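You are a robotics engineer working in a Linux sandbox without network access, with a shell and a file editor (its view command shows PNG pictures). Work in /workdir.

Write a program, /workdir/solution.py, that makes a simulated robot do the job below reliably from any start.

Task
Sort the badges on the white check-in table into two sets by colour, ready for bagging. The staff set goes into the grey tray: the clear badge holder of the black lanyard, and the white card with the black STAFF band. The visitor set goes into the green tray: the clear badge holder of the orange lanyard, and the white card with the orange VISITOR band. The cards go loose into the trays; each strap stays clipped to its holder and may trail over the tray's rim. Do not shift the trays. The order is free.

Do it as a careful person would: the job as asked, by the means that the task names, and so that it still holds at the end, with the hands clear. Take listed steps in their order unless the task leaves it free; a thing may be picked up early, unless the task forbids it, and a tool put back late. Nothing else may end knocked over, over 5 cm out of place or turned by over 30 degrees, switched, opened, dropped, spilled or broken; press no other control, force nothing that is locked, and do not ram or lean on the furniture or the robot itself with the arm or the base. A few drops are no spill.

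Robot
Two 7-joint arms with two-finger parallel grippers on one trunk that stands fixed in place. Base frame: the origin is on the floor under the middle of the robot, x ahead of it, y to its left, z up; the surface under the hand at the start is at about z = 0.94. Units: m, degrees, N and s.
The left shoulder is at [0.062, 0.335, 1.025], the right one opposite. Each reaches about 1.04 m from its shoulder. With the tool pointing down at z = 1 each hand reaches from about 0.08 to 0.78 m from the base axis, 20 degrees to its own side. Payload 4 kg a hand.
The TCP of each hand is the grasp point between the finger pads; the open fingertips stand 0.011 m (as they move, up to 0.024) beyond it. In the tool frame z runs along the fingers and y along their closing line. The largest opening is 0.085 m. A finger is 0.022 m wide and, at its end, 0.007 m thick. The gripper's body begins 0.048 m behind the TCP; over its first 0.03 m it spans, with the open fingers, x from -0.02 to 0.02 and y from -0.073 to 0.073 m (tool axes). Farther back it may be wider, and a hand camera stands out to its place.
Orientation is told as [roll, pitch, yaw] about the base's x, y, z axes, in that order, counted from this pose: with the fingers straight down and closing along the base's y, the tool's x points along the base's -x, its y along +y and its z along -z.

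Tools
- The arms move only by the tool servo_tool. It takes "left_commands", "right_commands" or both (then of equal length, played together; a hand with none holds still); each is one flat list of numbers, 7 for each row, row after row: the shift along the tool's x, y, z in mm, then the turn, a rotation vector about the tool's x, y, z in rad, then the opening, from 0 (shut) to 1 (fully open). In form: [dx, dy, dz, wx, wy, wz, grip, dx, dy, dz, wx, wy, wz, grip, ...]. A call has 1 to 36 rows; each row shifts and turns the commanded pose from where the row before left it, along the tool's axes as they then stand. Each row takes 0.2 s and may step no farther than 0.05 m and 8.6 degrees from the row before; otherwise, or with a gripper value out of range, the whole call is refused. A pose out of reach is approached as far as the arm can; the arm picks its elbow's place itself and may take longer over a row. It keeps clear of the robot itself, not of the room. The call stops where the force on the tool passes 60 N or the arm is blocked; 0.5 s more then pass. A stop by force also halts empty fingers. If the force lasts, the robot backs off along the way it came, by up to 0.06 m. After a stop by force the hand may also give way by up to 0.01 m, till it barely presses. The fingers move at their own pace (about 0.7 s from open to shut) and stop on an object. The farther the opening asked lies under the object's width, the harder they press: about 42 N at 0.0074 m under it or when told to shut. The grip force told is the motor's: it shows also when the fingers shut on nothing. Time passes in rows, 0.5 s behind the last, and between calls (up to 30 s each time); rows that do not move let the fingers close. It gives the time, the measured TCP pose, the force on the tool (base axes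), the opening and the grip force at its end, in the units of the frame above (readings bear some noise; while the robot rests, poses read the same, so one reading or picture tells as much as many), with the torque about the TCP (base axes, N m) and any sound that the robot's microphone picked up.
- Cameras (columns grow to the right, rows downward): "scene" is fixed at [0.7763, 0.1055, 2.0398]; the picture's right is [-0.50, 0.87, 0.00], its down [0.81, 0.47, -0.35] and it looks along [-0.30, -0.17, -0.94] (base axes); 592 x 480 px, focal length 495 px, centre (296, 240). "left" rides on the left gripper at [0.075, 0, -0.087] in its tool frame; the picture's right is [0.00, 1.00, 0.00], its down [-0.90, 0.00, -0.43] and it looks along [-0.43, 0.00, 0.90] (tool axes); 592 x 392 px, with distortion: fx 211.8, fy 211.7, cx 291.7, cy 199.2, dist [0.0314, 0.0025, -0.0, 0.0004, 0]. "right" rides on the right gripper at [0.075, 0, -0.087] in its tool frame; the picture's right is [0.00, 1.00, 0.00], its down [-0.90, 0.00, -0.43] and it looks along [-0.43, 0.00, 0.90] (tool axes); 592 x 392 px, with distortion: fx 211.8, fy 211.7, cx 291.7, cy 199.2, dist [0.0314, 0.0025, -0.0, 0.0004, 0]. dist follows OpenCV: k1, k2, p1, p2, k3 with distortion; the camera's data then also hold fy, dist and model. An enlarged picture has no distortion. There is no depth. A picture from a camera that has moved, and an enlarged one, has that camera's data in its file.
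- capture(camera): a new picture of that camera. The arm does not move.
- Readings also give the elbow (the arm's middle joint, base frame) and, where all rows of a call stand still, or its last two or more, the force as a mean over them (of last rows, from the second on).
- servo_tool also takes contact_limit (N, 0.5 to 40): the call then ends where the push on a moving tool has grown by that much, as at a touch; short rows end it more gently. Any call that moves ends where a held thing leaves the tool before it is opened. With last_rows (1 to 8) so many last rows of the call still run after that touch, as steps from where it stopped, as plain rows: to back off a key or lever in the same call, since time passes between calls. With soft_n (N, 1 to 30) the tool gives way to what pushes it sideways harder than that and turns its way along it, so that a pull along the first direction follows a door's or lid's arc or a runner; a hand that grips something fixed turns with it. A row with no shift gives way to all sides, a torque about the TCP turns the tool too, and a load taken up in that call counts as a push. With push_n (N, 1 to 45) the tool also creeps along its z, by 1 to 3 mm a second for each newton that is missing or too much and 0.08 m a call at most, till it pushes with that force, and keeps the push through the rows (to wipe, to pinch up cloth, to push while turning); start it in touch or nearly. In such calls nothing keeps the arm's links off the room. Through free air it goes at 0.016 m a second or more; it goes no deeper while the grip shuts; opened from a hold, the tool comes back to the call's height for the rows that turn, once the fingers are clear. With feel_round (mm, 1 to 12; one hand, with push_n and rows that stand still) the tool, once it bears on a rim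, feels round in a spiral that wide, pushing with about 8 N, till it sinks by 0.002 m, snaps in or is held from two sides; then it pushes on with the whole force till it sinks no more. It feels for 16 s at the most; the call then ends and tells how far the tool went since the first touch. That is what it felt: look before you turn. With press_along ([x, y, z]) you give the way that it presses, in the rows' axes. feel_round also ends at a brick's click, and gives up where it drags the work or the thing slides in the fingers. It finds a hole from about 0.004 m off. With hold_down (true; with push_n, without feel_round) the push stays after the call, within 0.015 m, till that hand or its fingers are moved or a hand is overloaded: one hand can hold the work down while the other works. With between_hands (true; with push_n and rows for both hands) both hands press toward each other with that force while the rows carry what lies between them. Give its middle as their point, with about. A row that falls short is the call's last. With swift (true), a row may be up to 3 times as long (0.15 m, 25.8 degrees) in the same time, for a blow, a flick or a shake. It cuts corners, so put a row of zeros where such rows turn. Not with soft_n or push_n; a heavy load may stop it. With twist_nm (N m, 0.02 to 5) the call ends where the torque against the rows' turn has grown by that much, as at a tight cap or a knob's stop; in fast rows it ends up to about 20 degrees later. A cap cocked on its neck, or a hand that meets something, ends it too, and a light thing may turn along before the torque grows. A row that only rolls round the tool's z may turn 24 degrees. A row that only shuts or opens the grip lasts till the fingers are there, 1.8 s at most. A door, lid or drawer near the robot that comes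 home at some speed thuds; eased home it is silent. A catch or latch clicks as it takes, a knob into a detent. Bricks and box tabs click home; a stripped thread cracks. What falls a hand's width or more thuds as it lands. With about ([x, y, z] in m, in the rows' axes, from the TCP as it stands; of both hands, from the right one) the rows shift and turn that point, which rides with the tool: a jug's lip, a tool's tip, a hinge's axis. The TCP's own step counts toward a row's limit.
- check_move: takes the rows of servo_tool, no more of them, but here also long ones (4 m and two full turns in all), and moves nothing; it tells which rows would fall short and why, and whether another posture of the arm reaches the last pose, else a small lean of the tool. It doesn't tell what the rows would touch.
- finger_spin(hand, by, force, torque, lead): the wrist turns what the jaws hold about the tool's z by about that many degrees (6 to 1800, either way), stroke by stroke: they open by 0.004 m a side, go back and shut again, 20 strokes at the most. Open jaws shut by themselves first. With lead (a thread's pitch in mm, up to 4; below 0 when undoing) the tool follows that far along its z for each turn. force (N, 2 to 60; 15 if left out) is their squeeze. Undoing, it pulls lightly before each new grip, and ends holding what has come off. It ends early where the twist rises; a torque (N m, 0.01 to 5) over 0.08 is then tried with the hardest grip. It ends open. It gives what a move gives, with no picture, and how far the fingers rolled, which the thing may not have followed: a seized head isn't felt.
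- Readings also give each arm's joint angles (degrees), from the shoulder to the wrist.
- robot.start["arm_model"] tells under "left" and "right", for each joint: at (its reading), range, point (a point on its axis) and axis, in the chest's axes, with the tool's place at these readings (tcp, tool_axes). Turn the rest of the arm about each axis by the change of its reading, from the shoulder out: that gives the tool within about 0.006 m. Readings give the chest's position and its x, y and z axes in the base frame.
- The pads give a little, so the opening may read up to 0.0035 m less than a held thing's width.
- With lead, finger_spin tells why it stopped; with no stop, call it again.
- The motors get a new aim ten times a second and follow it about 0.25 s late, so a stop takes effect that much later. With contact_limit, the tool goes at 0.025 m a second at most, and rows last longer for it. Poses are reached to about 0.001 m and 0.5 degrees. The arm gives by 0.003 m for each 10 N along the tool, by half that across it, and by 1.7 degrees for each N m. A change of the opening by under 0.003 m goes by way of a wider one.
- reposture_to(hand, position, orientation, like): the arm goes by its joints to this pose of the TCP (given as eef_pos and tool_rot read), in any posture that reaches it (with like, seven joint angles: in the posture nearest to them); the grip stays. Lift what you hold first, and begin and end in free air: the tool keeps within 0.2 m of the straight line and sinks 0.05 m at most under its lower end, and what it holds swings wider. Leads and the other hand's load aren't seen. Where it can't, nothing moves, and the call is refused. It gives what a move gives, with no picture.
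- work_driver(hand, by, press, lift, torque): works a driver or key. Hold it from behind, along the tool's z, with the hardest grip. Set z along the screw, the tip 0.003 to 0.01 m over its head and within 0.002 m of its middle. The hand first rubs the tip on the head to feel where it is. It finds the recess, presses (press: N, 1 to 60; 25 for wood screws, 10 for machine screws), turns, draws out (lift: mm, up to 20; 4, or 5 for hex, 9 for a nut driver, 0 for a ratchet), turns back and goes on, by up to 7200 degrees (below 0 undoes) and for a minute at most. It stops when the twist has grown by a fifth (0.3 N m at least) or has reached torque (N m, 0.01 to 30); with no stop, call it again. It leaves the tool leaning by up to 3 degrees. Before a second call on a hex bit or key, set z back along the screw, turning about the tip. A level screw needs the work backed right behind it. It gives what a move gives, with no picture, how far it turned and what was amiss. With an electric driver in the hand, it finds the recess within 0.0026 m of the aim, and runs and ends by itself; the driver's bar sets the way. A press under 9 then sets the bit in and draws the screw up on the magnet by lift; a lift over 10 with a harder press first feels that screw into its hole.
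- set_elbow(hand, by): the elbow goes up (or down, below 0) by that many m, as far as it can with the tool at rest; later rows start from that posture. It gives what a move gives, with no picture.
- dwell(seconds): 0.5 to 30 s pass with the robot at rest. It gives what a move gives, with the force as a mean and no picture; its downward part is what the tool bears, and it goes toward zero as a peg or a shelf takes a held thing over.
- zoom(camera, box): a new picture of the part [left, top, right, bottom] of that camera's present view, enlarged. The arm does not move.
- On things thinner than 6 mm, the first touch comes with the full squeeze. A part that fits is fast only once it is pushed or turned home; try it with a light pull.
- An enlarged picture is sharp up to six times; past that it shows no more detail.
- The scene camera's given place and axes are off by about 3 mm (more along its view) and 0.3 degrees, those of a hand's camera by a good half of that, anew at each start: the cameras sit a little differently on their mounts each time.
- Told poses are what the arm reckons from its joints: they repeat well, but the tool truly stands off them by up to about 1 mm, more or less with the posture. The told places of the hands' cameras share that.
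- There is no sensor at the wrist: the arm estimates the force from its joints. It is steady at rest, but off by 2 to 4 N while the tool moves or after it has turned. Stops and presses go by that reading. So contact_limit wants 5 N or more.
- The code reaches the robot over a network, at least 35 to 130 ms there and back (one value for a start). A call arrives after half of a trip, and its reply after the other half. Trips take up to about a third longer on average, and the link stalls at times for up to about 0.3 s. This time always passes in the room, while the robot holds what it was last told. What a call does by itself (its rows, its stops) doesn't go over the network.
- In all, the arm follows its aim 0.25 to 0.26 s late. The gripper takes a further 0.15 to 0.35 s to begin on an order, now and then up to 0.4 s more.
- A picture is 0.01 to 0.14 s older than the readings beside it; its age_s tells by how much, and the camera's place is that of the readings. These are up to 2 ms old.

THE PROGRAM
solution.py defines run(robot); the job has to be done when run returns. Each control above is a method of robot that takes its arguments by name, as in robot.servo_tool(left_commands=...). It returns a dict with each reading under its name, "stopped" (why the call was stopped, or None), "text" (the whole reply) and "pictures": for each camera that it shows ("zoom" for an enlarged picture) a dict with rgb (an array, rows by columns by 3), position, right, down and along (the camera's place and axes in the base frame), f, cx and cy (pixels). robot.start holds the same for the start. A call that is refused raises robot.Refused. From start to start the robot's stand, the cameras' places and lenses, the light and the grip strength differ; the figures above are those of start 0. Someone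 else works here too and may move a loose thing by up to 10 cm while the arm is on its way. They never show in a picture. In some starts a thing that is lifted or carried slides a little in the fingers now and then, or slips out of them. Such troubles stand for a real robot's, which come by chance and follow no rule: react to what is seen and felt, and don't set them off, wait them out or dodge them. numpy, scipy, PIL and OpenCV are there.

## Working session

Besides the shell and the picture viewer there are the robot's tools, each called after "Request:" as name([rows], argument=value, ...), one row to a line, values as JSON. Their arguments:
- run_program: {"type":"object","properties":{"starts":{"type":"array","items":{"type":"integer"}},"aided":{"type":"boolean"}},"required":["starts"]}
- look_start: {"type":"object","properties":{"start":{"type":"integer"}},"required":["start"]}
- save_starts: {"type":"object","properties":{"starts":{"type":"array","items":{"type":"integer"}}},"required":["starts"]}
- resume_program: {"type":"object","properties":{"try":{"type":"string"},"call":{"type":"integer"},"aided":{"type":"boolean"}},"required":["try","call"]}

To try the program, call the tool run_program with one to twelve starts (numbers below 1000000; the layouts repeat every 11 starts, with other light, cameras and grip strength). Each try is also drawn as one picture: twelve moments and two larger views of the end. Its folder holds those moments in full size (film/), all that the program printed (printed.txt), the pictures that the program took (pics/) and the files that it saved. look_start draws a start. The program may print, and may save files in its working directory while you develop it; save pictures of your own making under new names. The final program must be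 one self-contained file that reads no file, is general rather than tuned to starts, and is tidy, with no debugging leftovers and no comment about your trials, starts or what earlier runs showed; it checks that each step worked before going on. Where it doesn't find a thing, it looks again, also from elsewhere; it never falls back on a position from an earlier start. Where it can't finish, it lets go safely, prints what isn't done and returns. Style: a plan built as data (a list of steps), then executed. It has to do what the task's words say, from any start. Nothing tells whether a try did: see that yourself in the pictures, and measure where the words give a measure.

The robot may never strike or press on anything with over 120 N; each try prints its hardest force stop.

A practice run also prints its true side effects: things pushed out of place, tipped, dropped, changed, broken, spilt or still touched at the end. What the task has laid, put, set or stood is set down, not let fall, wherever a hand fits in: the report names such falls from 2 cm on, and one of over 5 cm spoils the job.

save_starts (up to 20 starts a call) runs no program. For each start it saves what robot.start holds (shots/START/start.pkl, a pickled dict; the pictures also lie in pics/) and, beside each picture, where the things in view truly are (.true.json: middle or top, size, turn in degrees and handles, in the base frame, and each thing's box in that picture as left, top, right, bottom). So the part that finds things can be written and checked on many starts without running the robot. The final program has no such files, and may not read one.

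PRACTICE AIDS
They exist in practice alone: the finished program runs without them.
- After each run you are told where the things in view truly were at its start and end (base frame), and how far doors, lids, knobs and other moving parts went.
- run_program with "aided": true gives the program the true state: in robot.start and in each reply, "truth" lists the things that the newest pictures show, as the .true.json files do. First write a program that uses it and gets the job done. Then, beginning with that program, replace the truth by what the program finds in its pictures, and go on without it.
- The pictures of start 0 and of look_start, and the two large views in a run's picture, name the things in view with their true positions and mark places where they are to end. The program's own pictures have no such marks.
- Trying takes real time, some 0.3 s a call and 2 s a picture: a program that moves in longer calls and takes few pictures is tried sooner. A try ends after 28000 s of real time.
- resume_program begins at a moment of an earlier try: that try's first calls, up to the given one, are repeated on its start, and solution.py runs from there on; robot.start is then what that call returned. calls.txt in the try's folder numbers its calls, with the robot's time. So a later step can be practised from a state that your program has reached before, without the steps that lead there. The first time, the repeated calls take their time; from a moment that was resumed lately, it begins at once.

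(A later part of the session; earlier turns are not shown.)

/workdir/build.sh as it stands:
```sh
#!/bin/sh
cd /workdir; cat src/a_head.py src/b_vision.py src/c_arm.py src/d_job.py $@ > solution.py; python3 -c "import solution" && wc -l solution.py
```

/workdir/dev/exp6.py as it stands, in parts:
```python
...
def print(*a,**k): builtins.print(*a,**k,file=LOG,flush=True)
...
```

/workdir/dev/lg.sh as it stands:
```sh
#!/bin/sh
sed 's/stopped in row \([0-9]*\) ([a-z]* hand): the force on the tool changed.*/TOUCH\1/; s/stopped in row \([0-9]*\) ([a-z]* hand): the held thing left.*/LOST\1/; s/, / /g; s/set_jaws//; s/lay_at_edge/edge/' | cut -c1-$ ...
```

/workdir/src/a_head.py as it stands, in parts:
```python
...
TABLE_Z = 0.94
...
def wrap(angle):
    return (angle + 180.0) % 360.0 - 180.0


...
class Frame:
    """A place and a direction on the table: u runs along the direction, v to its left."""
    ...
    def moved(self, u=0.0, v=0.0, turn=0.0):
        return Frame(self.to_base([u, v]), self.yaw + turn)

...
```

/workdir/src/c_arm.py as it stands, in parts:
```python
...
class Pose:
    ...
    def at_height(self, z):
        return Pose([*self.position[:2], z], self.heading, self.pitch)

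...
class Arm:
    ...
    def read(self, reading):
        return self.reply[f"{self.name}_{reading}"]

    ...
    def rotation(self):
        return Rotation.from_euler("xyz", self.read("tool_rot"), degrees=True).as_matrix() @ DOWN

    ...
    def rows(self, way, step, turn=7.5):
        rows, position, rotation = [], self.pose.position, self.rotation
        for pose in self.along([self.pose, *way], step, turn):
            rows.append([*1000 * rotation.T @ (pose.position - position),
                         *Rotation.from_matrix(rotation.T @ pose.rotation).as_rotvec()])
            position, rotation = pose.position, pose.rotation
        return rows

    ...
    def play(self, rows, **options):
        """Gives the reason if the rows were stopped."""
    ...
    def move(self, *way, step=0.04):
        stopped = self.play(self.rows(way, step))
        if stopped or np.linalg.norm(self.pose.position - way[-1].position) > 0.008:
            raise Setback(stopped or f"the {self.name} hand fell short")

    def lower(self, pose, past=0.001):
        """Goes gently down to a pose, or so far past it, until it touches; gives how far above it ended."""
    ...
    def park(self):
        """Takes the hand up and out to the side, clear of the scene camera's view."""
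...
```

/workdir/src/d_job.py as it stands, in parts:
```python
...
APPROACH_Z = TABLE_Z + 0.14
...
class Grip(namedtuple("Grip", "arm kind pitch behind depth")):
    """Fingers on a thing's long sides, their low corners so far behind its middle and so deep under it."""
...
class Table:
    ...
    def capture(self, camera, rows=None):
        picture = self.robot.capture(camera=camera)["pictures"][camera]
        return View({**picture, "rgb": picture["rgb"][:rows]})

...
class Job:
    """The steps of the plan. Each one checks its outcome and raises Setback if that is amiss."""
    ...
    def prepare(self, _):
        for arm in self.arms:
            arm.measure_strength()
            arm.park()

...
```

```bash
cd /workdir && for s in 20 22; do echo "== $s"; sort -s -k1,2 runs/015_start$s/log.txt | sed 's/z0.9/z/g; s/w0.0/w/g'; done; tail -n 4 runs/015_start24/calls.txt | cut -c1-300
```

```text
== 20
l now l z599 r-0.1 F0.2 w665 g0.4! | z628 r-0.1 F7.2 w529 g4.9 | z727 r0.0 F-2.4 w524 g3.7 | z676 r0.3 F-0.1 w515 g0.1!
l now O z600 r-0.1 F3.3 w66 g0.1! | z629 r-0.1 F7.2 w529 g2.8 | z726 r-0.2 F-0.1 w529 g2.7 | z684 r0.2 F1.4 w529 g2.7
l now x z598 r-0.3 F1.4 w665 g1.0! | z632 r-0.5 F5.7 w515 g0.4 | z726 r0.1 F-0.7 w513 g0.0
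l p2 O z603 r-0.1 F2.4 w66 g1.0! | z628 r-0.1 F12.7 w529 g4.0 | z701 r-0.1 F1.1 w529 g2.2 | z671 r0.1 F2.9 w529 g2.1
l p2 O z600 r-0.2 F4.1 w665 g0.1! | z630 r-0.1 F13.5 w524 g4.1 | z697 r-0.1 F1.6 w524 g2.9 | z678 r-0.1 F0.5 w524 g3.4
l p2 O z600 r-0.1 F0.2 w665 g0.4! | z630 r-0.1 F11.3 w529 g3.1 | z694 r0.0 F-0.7 w529 g2.9 | z682 r-0.1 F-0.7 w524 g2.5
l p2+6 x z600 r0.1 F1.3 w665 g0.0! | z629 r0.0 F26.3 w531 g6.8 | z635 r0.3 F11.8 w497 g17.5
l p2+6 x z602 r-0.1 F2.3 w66 g0.2! | z627 r0.0 F26.6 w531 g7.5 | z639 r0.1 F2.2 w515 g0.1!
l p2+6 O z603 r0.4 F2.7 w66 g0.1! | z628 r0.0 F25.9 w536 g6.3 | z641 r0.5 F1.0 w529 g3.8 | z677 r-0.3 F1.2 w529 g3.3
l p3.5+6 O z600 r0.0 F1.4 w66 g0.3! | z625 r0.2 F29.3 w541 g9.3 | z631 r-0.1 F1.2 w529 g3.4 | z670 r0.1 F0.5 w524 g4.1
l p3.5+6 O z600 r-0.1 F0.6 w667 g0.1! | z626 r0.0 F27.2 w536 g8.1 | z630 r-0.1 F2.0 w529 g2.2 | z671 r-0.2 F-0.2 w529 g2.4
l p3.5+6 l z601 r-0.1 F1.2 w665 g0.8! | z626 r0.0 F31.3 w541 g9.6 | z629 r0.0 F3.7 w529 g3.3 | z693 r0.1 F0.5 w508 g0.1!
r now l z602 r-0.1 F0.1 w665 g0.7! | z632 r0.0 F6.8 w524 g4.5 | z709 r0.0 F-0.7 w524 g3.8 | z765 r-0.5 F-0.9 w515 g0.0!
r now x z603 r0.0 F1.1 w665 g0.2! | z632 r-0.1 F7.2 w524 g1.1 | z716 r0.3 F0.2 w515 g0.0
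r now O z604 r0.0 F1.8 w66 g0.2! | z633 r0.0 F6.9 w529 g3.4 | z707 r0.4 F-0.7 w529 g2.9 | z675 r0.1 F-0.3 w524 g2.6
r p2 O z606 r0.1 F3.6 w66 g0.5! | z631 r0.0 F7.5 w529 g4.1 | z700 r0.6 F-0.2 w529 g2.7 | z675 r-0.1 F2.2 w524 g3.1
r p2 O z604 r0.0 F0.7 w66 g0.7! | z634 r0.0 F7.5 w52 g4.5 | z699 r0.0 F-1.0 w52 g4.2 | z676 r0.0 F0.6 w515 g3.7
r p2 x z603 r0.0 F0.1 w665 g0.6! | z633 r0.0 F6.5 w529 g5.1 | z704 r-0.1 F-0.6 w508 g0.1!
r p2+6 l z606 r0.0 F0.4 w665 g0.1! | z633 r0.1 F16.9 w529 g5.0 | z633 r-0.1 F0.8 w529 g3.9 | z773 r-0.1 F-0.1 w504 g0.1!
r p2+6 O z603 r0.0 F3.1 w665 g0.2! | z632 r0.1 F18.7 w529 g5.0 | z632 r0.0 F1.4 w529 g4.3 | z686 r0.3 F1.3 w52 g3.2
r p2+6 l z605 r0.0 F0.1 w66 g0.1! | z631 r0.0 F17.6 w529 g5.9 | z641 r0.0 F-1.3 w524 g4.5 | z740 r-0.5 F-0.8 w513 g0.1!
r p3.5+6 x z603 r0.0 F0.3 w66 g0.4! | z639 r-0.4 F0.3 w513 g0.4! | z740 r0.3 F-0.6 w513 g0.0
r p3.5+6 O z602 r0.1 F2.8 w667 g0.1! | z632 r0.1 F19.0 w531 g6.5 | z635 r0.0 F3.8 w529 g4.5 | z667 r0.1 F0.4 w524 g2.7
r p3.5+6 l z603 r0.0 F0.0 w665 g0.3! | z629 r0.0 F15.0 w531 g6.5 | z632 r0.0 F0.1 w529 g4.4 | z774 r0.0 F-1.2 w513 g0.0!
== 22
l now x z601 r0.0 F1.7 w665 g0.0! | z633 r0.0 F6.4 w525 g1.3 | z726 r0.0 F-2.4 w52 g0.0
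l now x z601 r0.0 F0.4 w665 g0.4! | z631 r0.0 F6.9 w52 g1.5 | z716 r-0.2 F-2.5 w515 g0.1
l now x z599 r0.0 F3.5 w665 g0.1! | z631 r-0.1 F6.5 w515 g0.6 | z716 r0.4 F1.8 w515 g0.0
l p2 x z601 r-0.1 F-0.6 w66 g0.7! | z629 r-0.4 F12.7 w515 g3.2 | z648 r0.1 F-1.1 w545 g0.0!
l p2 x z601 r0.0 F2.4 w668 g0.3! | z628 r-0.2 F15.0 w52 g3.0 | z633 r-0.1 F0.5 w553 g0.1!
l p2 O z604 r-0.2 F0.6 w655 g0.2! | z628 r0.0 F14.8 w527 g5.1 | z696 r-0.3 F-1.9 w527 g3.2 | z675 r0.1 F-1.3 w525 g2.2
l p2+6 x z599 r0.0 F0.3 w665 g0.3! | z641 r0.0 F1.5 w485 g2.7! | z741 r0.0 F-3.2 w525 g0.1
l p2+6 l z601 r-0.1 F3.1 w665 g0.7! | z626 r0.0 F29.7 w532 g9.4 | z640 r-0.3 F0.1 w525 g4.1 | z762 r0.1 F-0.7 w548 g0.1!
l p2+6 x z601 r0.1 F4.1 w66 g0.6! | z643 r0.3 F5.3 w48 g0.0! | z737 r-0.5 F2.8 w52 g0.1
l p3.5+6 x z600 r0.0 F2.3 w665 g0.5! | z628 r-0.3 F31.8 w512 g9.6 | z641 r-0.1 F0.7 w553 g0.1!
l p3.5+6 O z603 r-0.3 F1.6 w66 g0.3! | z622 r0.0 F29.8 w535 g11.6 | z630 r-0.2 F1.7 w525 g1.9! | z673 r-0.1 F0.4 w525 g2.2
l p3.5+6 O z603 r-0.2 F-1.0 w665 g0.4! | z626 r0.1 F31.5 w54 g10.5 | z629 r0.0 F1.8 w527 g4.4 | z672 r-0.5 F-0.2 w525 g3.2
r now x z604 r-0.1 F-0.2 w665 g0.1! | z634 r-0.3 F6.7 w527 g1.1 | z710 r-0.2 F-2.3 w525 g0.0
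r now x z604 r0.1 F1.7 w665 g0.6! | z636 r-0.2 F6.9 w515 g1.2 | z726 r0.3 F-0.9 w515 g0.1
r now O z605 r-0.1 F1.9 w66 g0.2! | z633 r0.0 F7.3 w527 g2.7 | z710 r-0.4 F-0.7 w527 g3.0 | z685 r0.4 F-0.2 w525 g1.7
r p2 O z603 r0.0 F0.7 w665 g0.3! | z634 r0.0 F-1.3 w527 g2.5! | z751 r0.1 F-1.6 w527 g2.7 | z674 r-0.1 F0.4 w525 g2.5
r p2 l z605 r0.0 F0.6 w665 g0.2! | z632 r0.0 F9.0 w527 g3.6 | z702 r0.1 F-1.9 w527 g2.7 | z769 r-0.4 F-2.1 w515 g0.1!
r p2 O z604 r0.0 F-0.1 w665 g0.5! | z632 r0.0 F9.8 w527 g4.2 | z702 r0.1 F-0.7 w527 g2.2 | z669 r0.2 F-0.7 w525 g2.0
r p2+6 O z604 r0.1 F1.6 w665 g0.2! | z629 r0.0 F23.4 w535 g6.6 | z644 r0.2 F-0.6 w527 g3.5 | z680 r-0.2 F1.3 w525 g3.2
r p2+6 O z602 r0.0 F0.6 w668 g0.4! | z633 r0.1 F22.7 w527 g7.1 | z633 r0.0 F1.0 w525 g4.5 | z680 r-0.2 F-0.1 w52 g2.8
r p2+6 l z604 r-0.1 F1.9 w665 g0.6! | z632 r-0.1 F22.1 w535 g7.1 | z642 r0.3 F-0.7 w527 g3.0 | z766 r-0.2 F-0.8 w515 g0.0!
r p3.5+6 O z605 r-0.1 F1.8 w66 g0.1! | z630 r0.0 F23.8 w535 g6.9 | z633 r0.0 F1.3 w527 g3.0 | z672 r-0.3 F0.4 w527 g2.3
r p3.5+6 x z605 r-0.2 F1.3 w665 g0.0! | z634 r0.1 F24.7 w52 g6.4 | z638 r-0.2 F2.4 w508 g3.4
r p3.5+6 x z604 r0.0 F1.7 w665 g0.2! | z647 r0.0 F-0.5 w515 g0.2! | z749 r-0.2 F0.5 w515 g0.1
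173 395.2 s servo_tool
174 397.2 s servo_tool
175 399.0 s servo_tool
176 400.0 s servo_tool
```

```bash
cd /workdir && cat > dev/x4.py <<'EOF'


def run(robot):
    job = Job(robot); job.prepare(None)
    cards = sorted([t for t in robot.capture(camera='scene')['truth'] if 'card' in t['name']], key=lambda t: -t['centre'][1])
    for arm, t in ((job.arms[0], cards[0]), (job.arms[1], cards[1])):
        home = frame = Frame(t['centre'][:2], 0)
        def pose(f, z, pitch): return Grip(arm, 'card', pitch, 0 if pitch else 0.011, 0).pose(f, z)
        def truth(near):
            t = min([t for t in robot.capture(camera=arm.name)['truth'] if 'card' in t['name']], key=lambda t: np.linalg.norm(t['centre'][:2] - near.xy))
            yaw = t['yaw'] + 90
            return Frame(t['centre'][:2], yaw + 180 * (abs(wrap(yaw - near.yaw)) > 90)), t['tilt']
        def st(): return f"z{arm.pose.position[2]:.4f} F{arm.read('contact_force')} M{arm.read('moment')}{'!' if arm.reply['stopped'] else ''}"
        arm.opening = 0.06
        arm.move(pose(frame, APPROACH_Z, 0))
        for pitch, push, opening in ((0, 8, 0.06), (0, 16, 0.06), (12, 12, 0.06), (12, 12, 0.048)):
            for goal in (home.moved(-0.03, 0, -90 * arm.side), home):
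                arm.opening = opening
                arm.move(pose(frame, TABLE_Z + 0.02, pitch), pose(frame, TABLE_Z + 0.008, pitch), step=0.02)
                arm.lower(pose(frame, TABLE_Z, pitch), past=0.012)
                z = arm.pose.position[2]
                arm.play([[0] * 6] * 6 + arm.rows([pose(goal, TABLE_Z, pitch).at_height(z)], 0.008, 6), push_n=push, press_along=(-arm.rotation[2]).tolist()); s = st()
                arm.play(arm.rows([arm.pose.at_height(z + 0.03)], 0.008))
                frame, tilt = truth(goal)
                print(arm.name[0], pitch, push, opening, s, np.round(1000 * (frame.xy - goal.xy)), round(wrap(frame.yaw - goal.yaw)), tilt)
        arm.park()
EOF
./build.sh dev/x4.py
```

```text
969 solution.py
```

Request:
run_program(starts=[22], aided=true)

```text
start 22: the program ran to its end; ended at 198 s after 95 calls; force stops 0; side effects: none; picture: runs/016_start22/film.png
truly, at the start (base frame, m): long black lanyard's badge holder middle [0.476, -0.29, 0.942], turned -81.0 degrees; packed tray middle [0.77, -0.17, 0.965], turned 0.0 degrees; orange lanyard's badge holder middle [0.235, -0.03, 0.942], turned -180.0 degrees; returns tray middle [0.68, 0.17, 0.965], turned -90.0 degrees; access card middle [0.29, 0.1, 0.94], turned -90.0 degrees; access card middle [0.29, 0.22, 0.94], turned -90.0 degrees; orange lanyard middle [0.288, -0.139, 0.945], its own corners [[0.291, -0.094, 0.941], [0.31, -0.088, 0.943], [0.292, -0.094, 0.943], [0.31, -0.087, 0.941]], 76% lying open; tape crimp middle [0.296, -0.076, 0.943], turned to 8.8 degrees (shut -170.0, open 170.0); swivel ring middle [0.289, -0.058, 0.944], turned to -0.0 degrees (shut 0.0, open 360.0); snap hook middle [0.283, -0.038, 0.943], turned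 to -71.0 degrees (shut -76.0, open 75.0); tape crimp middle [0.469, -0.197, 0.942], turned to -5.9 degrees (shut -170.0, open 170.0); swivel ring middle [0.469, -0.216, 0.943], turned to -0.0 degrees (shut 0.0, open 360.0); snap hook middle [0.469, -0.237, 0.943], turned to -9.3 degrees (shut -75.0, open 75.0); long black lanyard middle [0.576, -0.088, 0.943], its own corners [[0.479, -0.181, 0.941], [0.479, -0.181, 0.943], [0.459, -0.181, 0.943], [0.459, -0.181, 0.941]], 61% lying open
truly, at the end (base frame, m): long black lanyard's badge holder middle [0.476, -0.29, 0.942], turned -81.0 degrees; packed tray middle [0.77, -0.17, 0.965], turned 0.0 degrees; orange lanyard's badge holder middle [0.235, -0.03, 0.942], turned -180.0 degrees; returns tray middle [0.68, 0.17, 0.965], turned -90.0 degrees; access card middle [0.287, 0.102, 0.94], turned -82.0 degrees; access card middle [0.286, 0.218, 0.94], turned -102.0 degrees; check-in sign middle [0.67, 0.497, 0.961], turned -88.0 degrees
truly, parts that move: tape crimp turns from -170 (shut) to 170 (open) degrees: 8.8 at the start, 8.8 to 8.8 on the way, 8.8 at the end; swivel ring turns from 0 (shut) to 360 (open) degrees: -0 at the start, -0 to -0 on the way, -0 at the end; snap hook turns from -76 (shut) to 75 (open) degrees: -71 at the start, -71 to -71 on the way, -71 at the end; tape crimp turns from -170 (shut) to 170 (open) degrees: -5.9 at the start, -5.9 to -5.9 on the way, -5.9 at the end; swivel ring turns from 0 (shut) to 360 (open) degrees: -0 at the start, -0 to -0 on the way, -0 at the end; snap hook turns from -75 (shut) to 75 (open) degrees: -9.3 at the start, -9.3 to -9.3 on the way, -9.3 at the end; snap hook turns from -76 (shut) to 75 (open) degrees: -71 at the start, -71 to -71 on the way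, -71 at the end; swivel ring turns from 0 (shut) to 360 (open) degrees: -0 at the start, -0 to -0 on the way, -0 at the end
l 0 8 0.06 z0.9592 F[1.9, 0.3, 9.9] M[-0.02, 0.01, -0.05] [ 3. -3.] 13 0
l 0 8 0.06 z0.9594 F[-2.1, -1.7, 6.7] M[-0.21, -0.14, -0.01] [-3. -2.] -13 0
l 0 16 0.06 z0.9588 F[1.8, 1.8, 17.0] M[-0.15, 0.01, -0.09] [3. 1.] 1 0
l 0 16 0.06 z0.9588 F[0.3, -0.8, 16.8] M[0.19, 0.09, -0.12] [ 1. -1.] -2 0
l 12 12 0.06 z0.9603 F[1.8, -0.4, 12.6] M[0.26, -0.04, 0.05] [2. 0.] 3 0
l 12 12 0.06 z0.9608 F[-1.2, 0.1, 10.7] M[-0.07, 0.0, -0.27] [ 0. -1.] -6 0
l 12 12 0.048 z0.9630 F[0.6, 1.6, 11.6] M[-0.17, -0.16, -0.04] [ 3. -1.] 8 0
l 12 12 0.048 z0.9635 F[-2.6, 0.6, 11.5] M[-0.01, -0.13, -0.15] [-4. -2.] -12 0
r 0 8 0.06 z0.9592 F[1.9, -1.3, 8.5] M[0.06, 0.0, -0.2] [1. 3.] -10 0
r 0 8 0.06 z0.9594 F[-1.6, 0.1, 6.5] M[-0.13, -0.36, 0.11] [-3.  4.] 12 0
r 0 16 0.06 z0.9586 F[2.9, -1.8, 17.1] M[0.51, 0.26, -0.35] [2. 0.] -2 0
r 0 16 0.06 z0.9588 F[-1.4, 1.2, 15.1] M[-0.35, -0.21, 0.4] [0. 0.] 4 0
r 12 12 0.06 z0.9604 F[1.9, 0.1, 11.3] M[-0.18, 0.05, -0.14] [2. 3.] -9 0
r 12 12 0.06 z0.9605 F[-1.8, 1.4, 13.4] M[-0.13, 0.07, 0.31] [-2.  2.] 5 0
r 12 12 0.048 z0.9632 F[2.1, -2.5, 12.2] M[0.19, 0.3, -0.41] [1. 1.] -6 0
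r 12 12 0.048 z0.9631 F[-1.2, 2.0, 11.7] M[-0.09, -0.15, 0.27] [-3.  2.] 8 0
```

```bash
cd /workdir && cat runs/011_start21/printed.txt | cut -c1-200; grep -nE " l t" runs/011_start21/log.txt | dev/lg.sh 200 | sed 's/ t[0-9.]* / /; s/^[0-9]*://' | tail -n 42 | cut -c1-170
```

```text
holder of the black lanyard, confirm: the right hand fell short
70 edge>take>lower l p[0.3884 0.2662 0.9593] r[0.2 20.0 90.0] F[0.6 -1.5 -0.1] w0.0663 g0.2 q[-4 11 4 116 -24 59 112] TOUCH10
71 edge>take>squeeze> l p[0.388 0.2672 0.9621] r[0.2 19.9 90.1] F[-2.9 0.4 6.4] w0.0526 g4.3 q[-4 11 4 116 -24 59 111] 
72 edge>take l p[0.3888 0.2654 0.9711] r[-0.2 19.9 89.9] F[0.8 -2.7 -1.1] w0.0526 g3.3 q[-4 10 4 115 -24 60 110] 
73 edge>convey>move l p[0.3485 0.2511 0.9765] r[0.3 20.1 -180.0] F[2.7 -2.2 -0.6] w0.0523 g3.1 q[-33 -12 -45 131 -7 38 -8] 
75 edge>convey>move l p[0.3186 0.2493 0.9685] r[-0.3 20.2 -179.9] F[2.5 -1.2 -1.4] w0.0523 g2.9 q[-30 -17 -42 135 -10 38 -6] 
76 edge>lower l p[0.318 0.2503 0.9627] r[0.2 19.6 179.8] F[-0.1 -0.1 1.4] w0.0523 g3.1 q[-29 -16 -42 136 -10 37 -6] TOUCH4
77 edge>release> l p[0.318 0.2503 0.9627] r[0.2 19.6 179.8] F[0.1 -0.3 1.3] w0.064 g0.0 q[-29 -16 -42 136 -10 37 -6] 
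78 edge>release l p[0.3177 0.2503 0.9827] r[0.2 19.6 179.8] F[-0.5 -1.2 0.9] w0.064 g0.0 q[-28 -18 -38 133 -11 42 -4] 
80 pick_up>take>move l p[0.2837 0.2507 1.0326] r[-0.4 17.2 179.7] F[-1.3 -0.9 -0.1] w0.0663 g0.0 q[-24 -26 -30 126 -12 60 -1] 
82 pick_up>take>move l p[0.2822 0.2492 0.9704] r[0.1 17.1 179.8] F[-0.6 1.1 -0.7] w0.0663 g0.0 q[-25 -21 -36 136 -13 45 -3] 
83 pick_up>take>lower l p[0.2835 0.2494 0.9638] r[0.1 17.1 179.8] F[0.7 0.5 -0.1] w0.0663 g0.0 q[-25 -20 -37 137 -13 43 -4] 
84 pick_up>take>lower l p[0.2826 0.2492 0.9568] r[0.0 16.7 179.8] F[0.2 -1.6 2.1] w0.0663 g0.1 q[-26 -19 -39 138 -13 42 -5] 
85 pick_up>take>squeeze> l p[0.2826 0.2492 0.9568] r[0.1 16.7 179.8] F[0.2 -1.4 2.1] w0.0538 g15.2 q[-26 -19 -39 138 -13 41 -5] 
86 pick_up>take l p[0.2832 0.2497 0.9744] r[0.1 16.7 179.8] F[0.3 -0.5 1.1] w0.0538 g15.4 q[-26 -22 -36 135 -14 46 -2] 
88 carry>convey>move l p[0.5008 0.218 0.996] r[-0.3 17.2 -179.3] F[-1.0 -0.8 0.8] w0.0538 g14.7 q[-22 19 -52 104 30 52 -43] 
89 carry>convey>move l p[0.7899 0.2209 1.0283] r[-0.4 17.1 -179.6] F[-1.6 -2.0 1.8] w0.0538 g15.4 q[2 57 -39 27 39 85 -19] 
91 carry>convey>move l p[0.7898 0.2191 1.0277] r[0.1 17.1 -179.4] F[0.0 -1.3 2.2] w0.0538 g15.5 q[2 57 -40 27 39 85 -19] 
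92 lay_down>lower l p[0.8102 0.2197 0.9734] r[0.1 17.1 -179.1] F[1.2 0.4 -0.4] w0.0538 g15.7 q[1 61 -41 28 42 80 -21] 
93 lay_down>lower l p[0.8103 0.219 0.9653] r[0.1 17.0 -178.9] F[-1.8 -0.3 -0.3] w0.0538 g15.1 q[1 61 -41 30 42 79 -22] 
94 lay_down>release> l p[0.8103 0.219 0.9653] r[0.1 17.0 -179.4] F[-2.6 -0.9 0.6] w0.0644 g0.0 q[1 61 -41 30 42 79 -21] 
95 lay_down>release l p[0.8094 0.2192 0.9856] r[0.1 17.1 -179.5] F[-2.1 -0.5 0.2] w0.0644 g0.1 q[2 61 -41 26 41 82 -19] 
96 confirm>move l p[0.8076 0.2162 1.0425] r[0.2 17.4 -179.1] F[0.8 -1.4 0.9] w0.0644 g0.1 q[11 64 60 2 -56 98 -9] 
98 locate>park l p[0.8082 0.2194 1.0404] r[0.2 17.2 -178.9] F[0.9 0.8 2.3] w0.0644 g0.1 q[11 64 59 2 -56 98 -9] 
99 locate>park l p[0.6968 0.2361 1.1299] r[0.2 17.2 -178.9] F[-2.4 2.9 0.0] w0.0644 g0.0 q[32 43 66 45 -44 92 9] 
100 locate>park l p[0.2805 0.6102 1.1497] r[0.1 0.0 -129.9] F[0.7 0.2 -0.1] w0.0644 g0.1 q[-49 6 3 81 0 93 2] 
141 pick_up>move l p[0.3304 0.0196 1.0989] r[0.3 24.9 -0.1] F[-2.4 1.3 3.3] w0.0644 g0.1 q[19 32 -36 65 -2 104 127] 
142 pick_up>take>move l p[0.3298 0.0208 1.0289] r[-0.2 25.1 -0.5] F[-4.0 2.2 1.4] w0.085 g0.0 q[17 34 -36 76 0 93 129] 
144 pick_up>take>move l p[0.3316 0.0209 0.9678] r[-0.1 24.9 0.4] F[-3.2 1.0 -1.0] w0.085 g0.2 q[17 37 -35 82 1 83 130] 
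145 pick_up>take>lower l p[0.3317 0.022 0.9534] r[0.0 24.9 0.5] F[-2.3 -1.0 2.7] w0.085 g0.2 q[17 38 -35 84 2 81 130] TOUCH10
146 pick_up>take>squeeze> l p[0.3331 0.0225 0.9579] r[0.3 25.0 0.7] F[-1.6 1.9 6.6] w0.0722 g14.8 q[17 37 -35 83 2 82 130] 
147 pick_up>take l p[0.3303 0.0215 0.9683] r[-0.3 25.0 0.5] F[-1.6 0.1 1.8] w0.0722 g14.4 q[16 36 -36 83 1 83 130] 
149 carry>convey>move l p[0.5241 0.2309 0.9919] r[-0.2 24.9 -178.0] F[1.5 -0.6 2.3] w0.0722 g14.4 q[32 11 18 111 7 35 -22] 
150 carry>convey>move l p[0.7124 0.2394 1.0489] r[0.4 25.1 -177.3] F[1.9 -1.0 0.3] w0.0722 g14.3 q[19 32 15 69 -5 56 -8] 
152 carry>convey>move l p[0.712 0.2352 1.0491] r[-0.3 25.2 -177.6] F[1.2 -1.2 0.4] w0.0722 g15.3 q[20 32 16 69 -4 56 -9] 
153 lay_down>lower l p[0.7467 0.2359 0.9697] r[0.0 25.1 -177.9] F[-2.0 0.7 2.2] w0.0722 g14.6 q[17 39 14 70 -6 47 -7] 
154 lay_down>lower l p[0.7474 0.2356 0.9619] r[-0.1 24.7 -177.9] F[0.1 -0.7 0.4] w0.0722 g14.6 q[17 40 14 70 -6 47 -7] 
155 lay_down>release> l p[0.7474 0.2359 0.9616] r[-0.1 24.7 -177.4] F[0.4 -0.6 -0.5] w0.0835 g0.0 q[17 40 14 70 -6 47 -8] 
156 lay_down>release l p[0.7471 0.236 0.9821] r[-0.1 24.7 -177.4] F[1.3 0.9 -2.6] w0.0835 g0.0 q[17 39 14 68 -6 50 -8] 
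157 confirm>move l p[0.7474 0.236 1.0386] r[0.3 24.8 -177.7] F[2.0 -1.6 -1.1] w0.0835 g0.0 q[18 37 16 61 -7 58 -6] 
159 locate>park l p[0.7471 0.2368 1.07] r[0.0 25.0 -177.8] F[2.6 0.2 -1.6] w0.0835 g0.1 q[17 37 16 56 -7 64 -7] 
160 locate>park l p[0.6458 0.2494 1.13] r[0.0 25.0 -177.8] F[2.5 -1.3 -1.8] w0.0835 g0.1 q[21 21 17 71 -2 64 -8] 
161 locate>park l p[0.2798 0.61 1.1496] r[0.0 -0.1 -130.1] F[2.9 0.3 0.5] w0.0835 g0.0 q[-50 6 2 81 0 93 2] 
```

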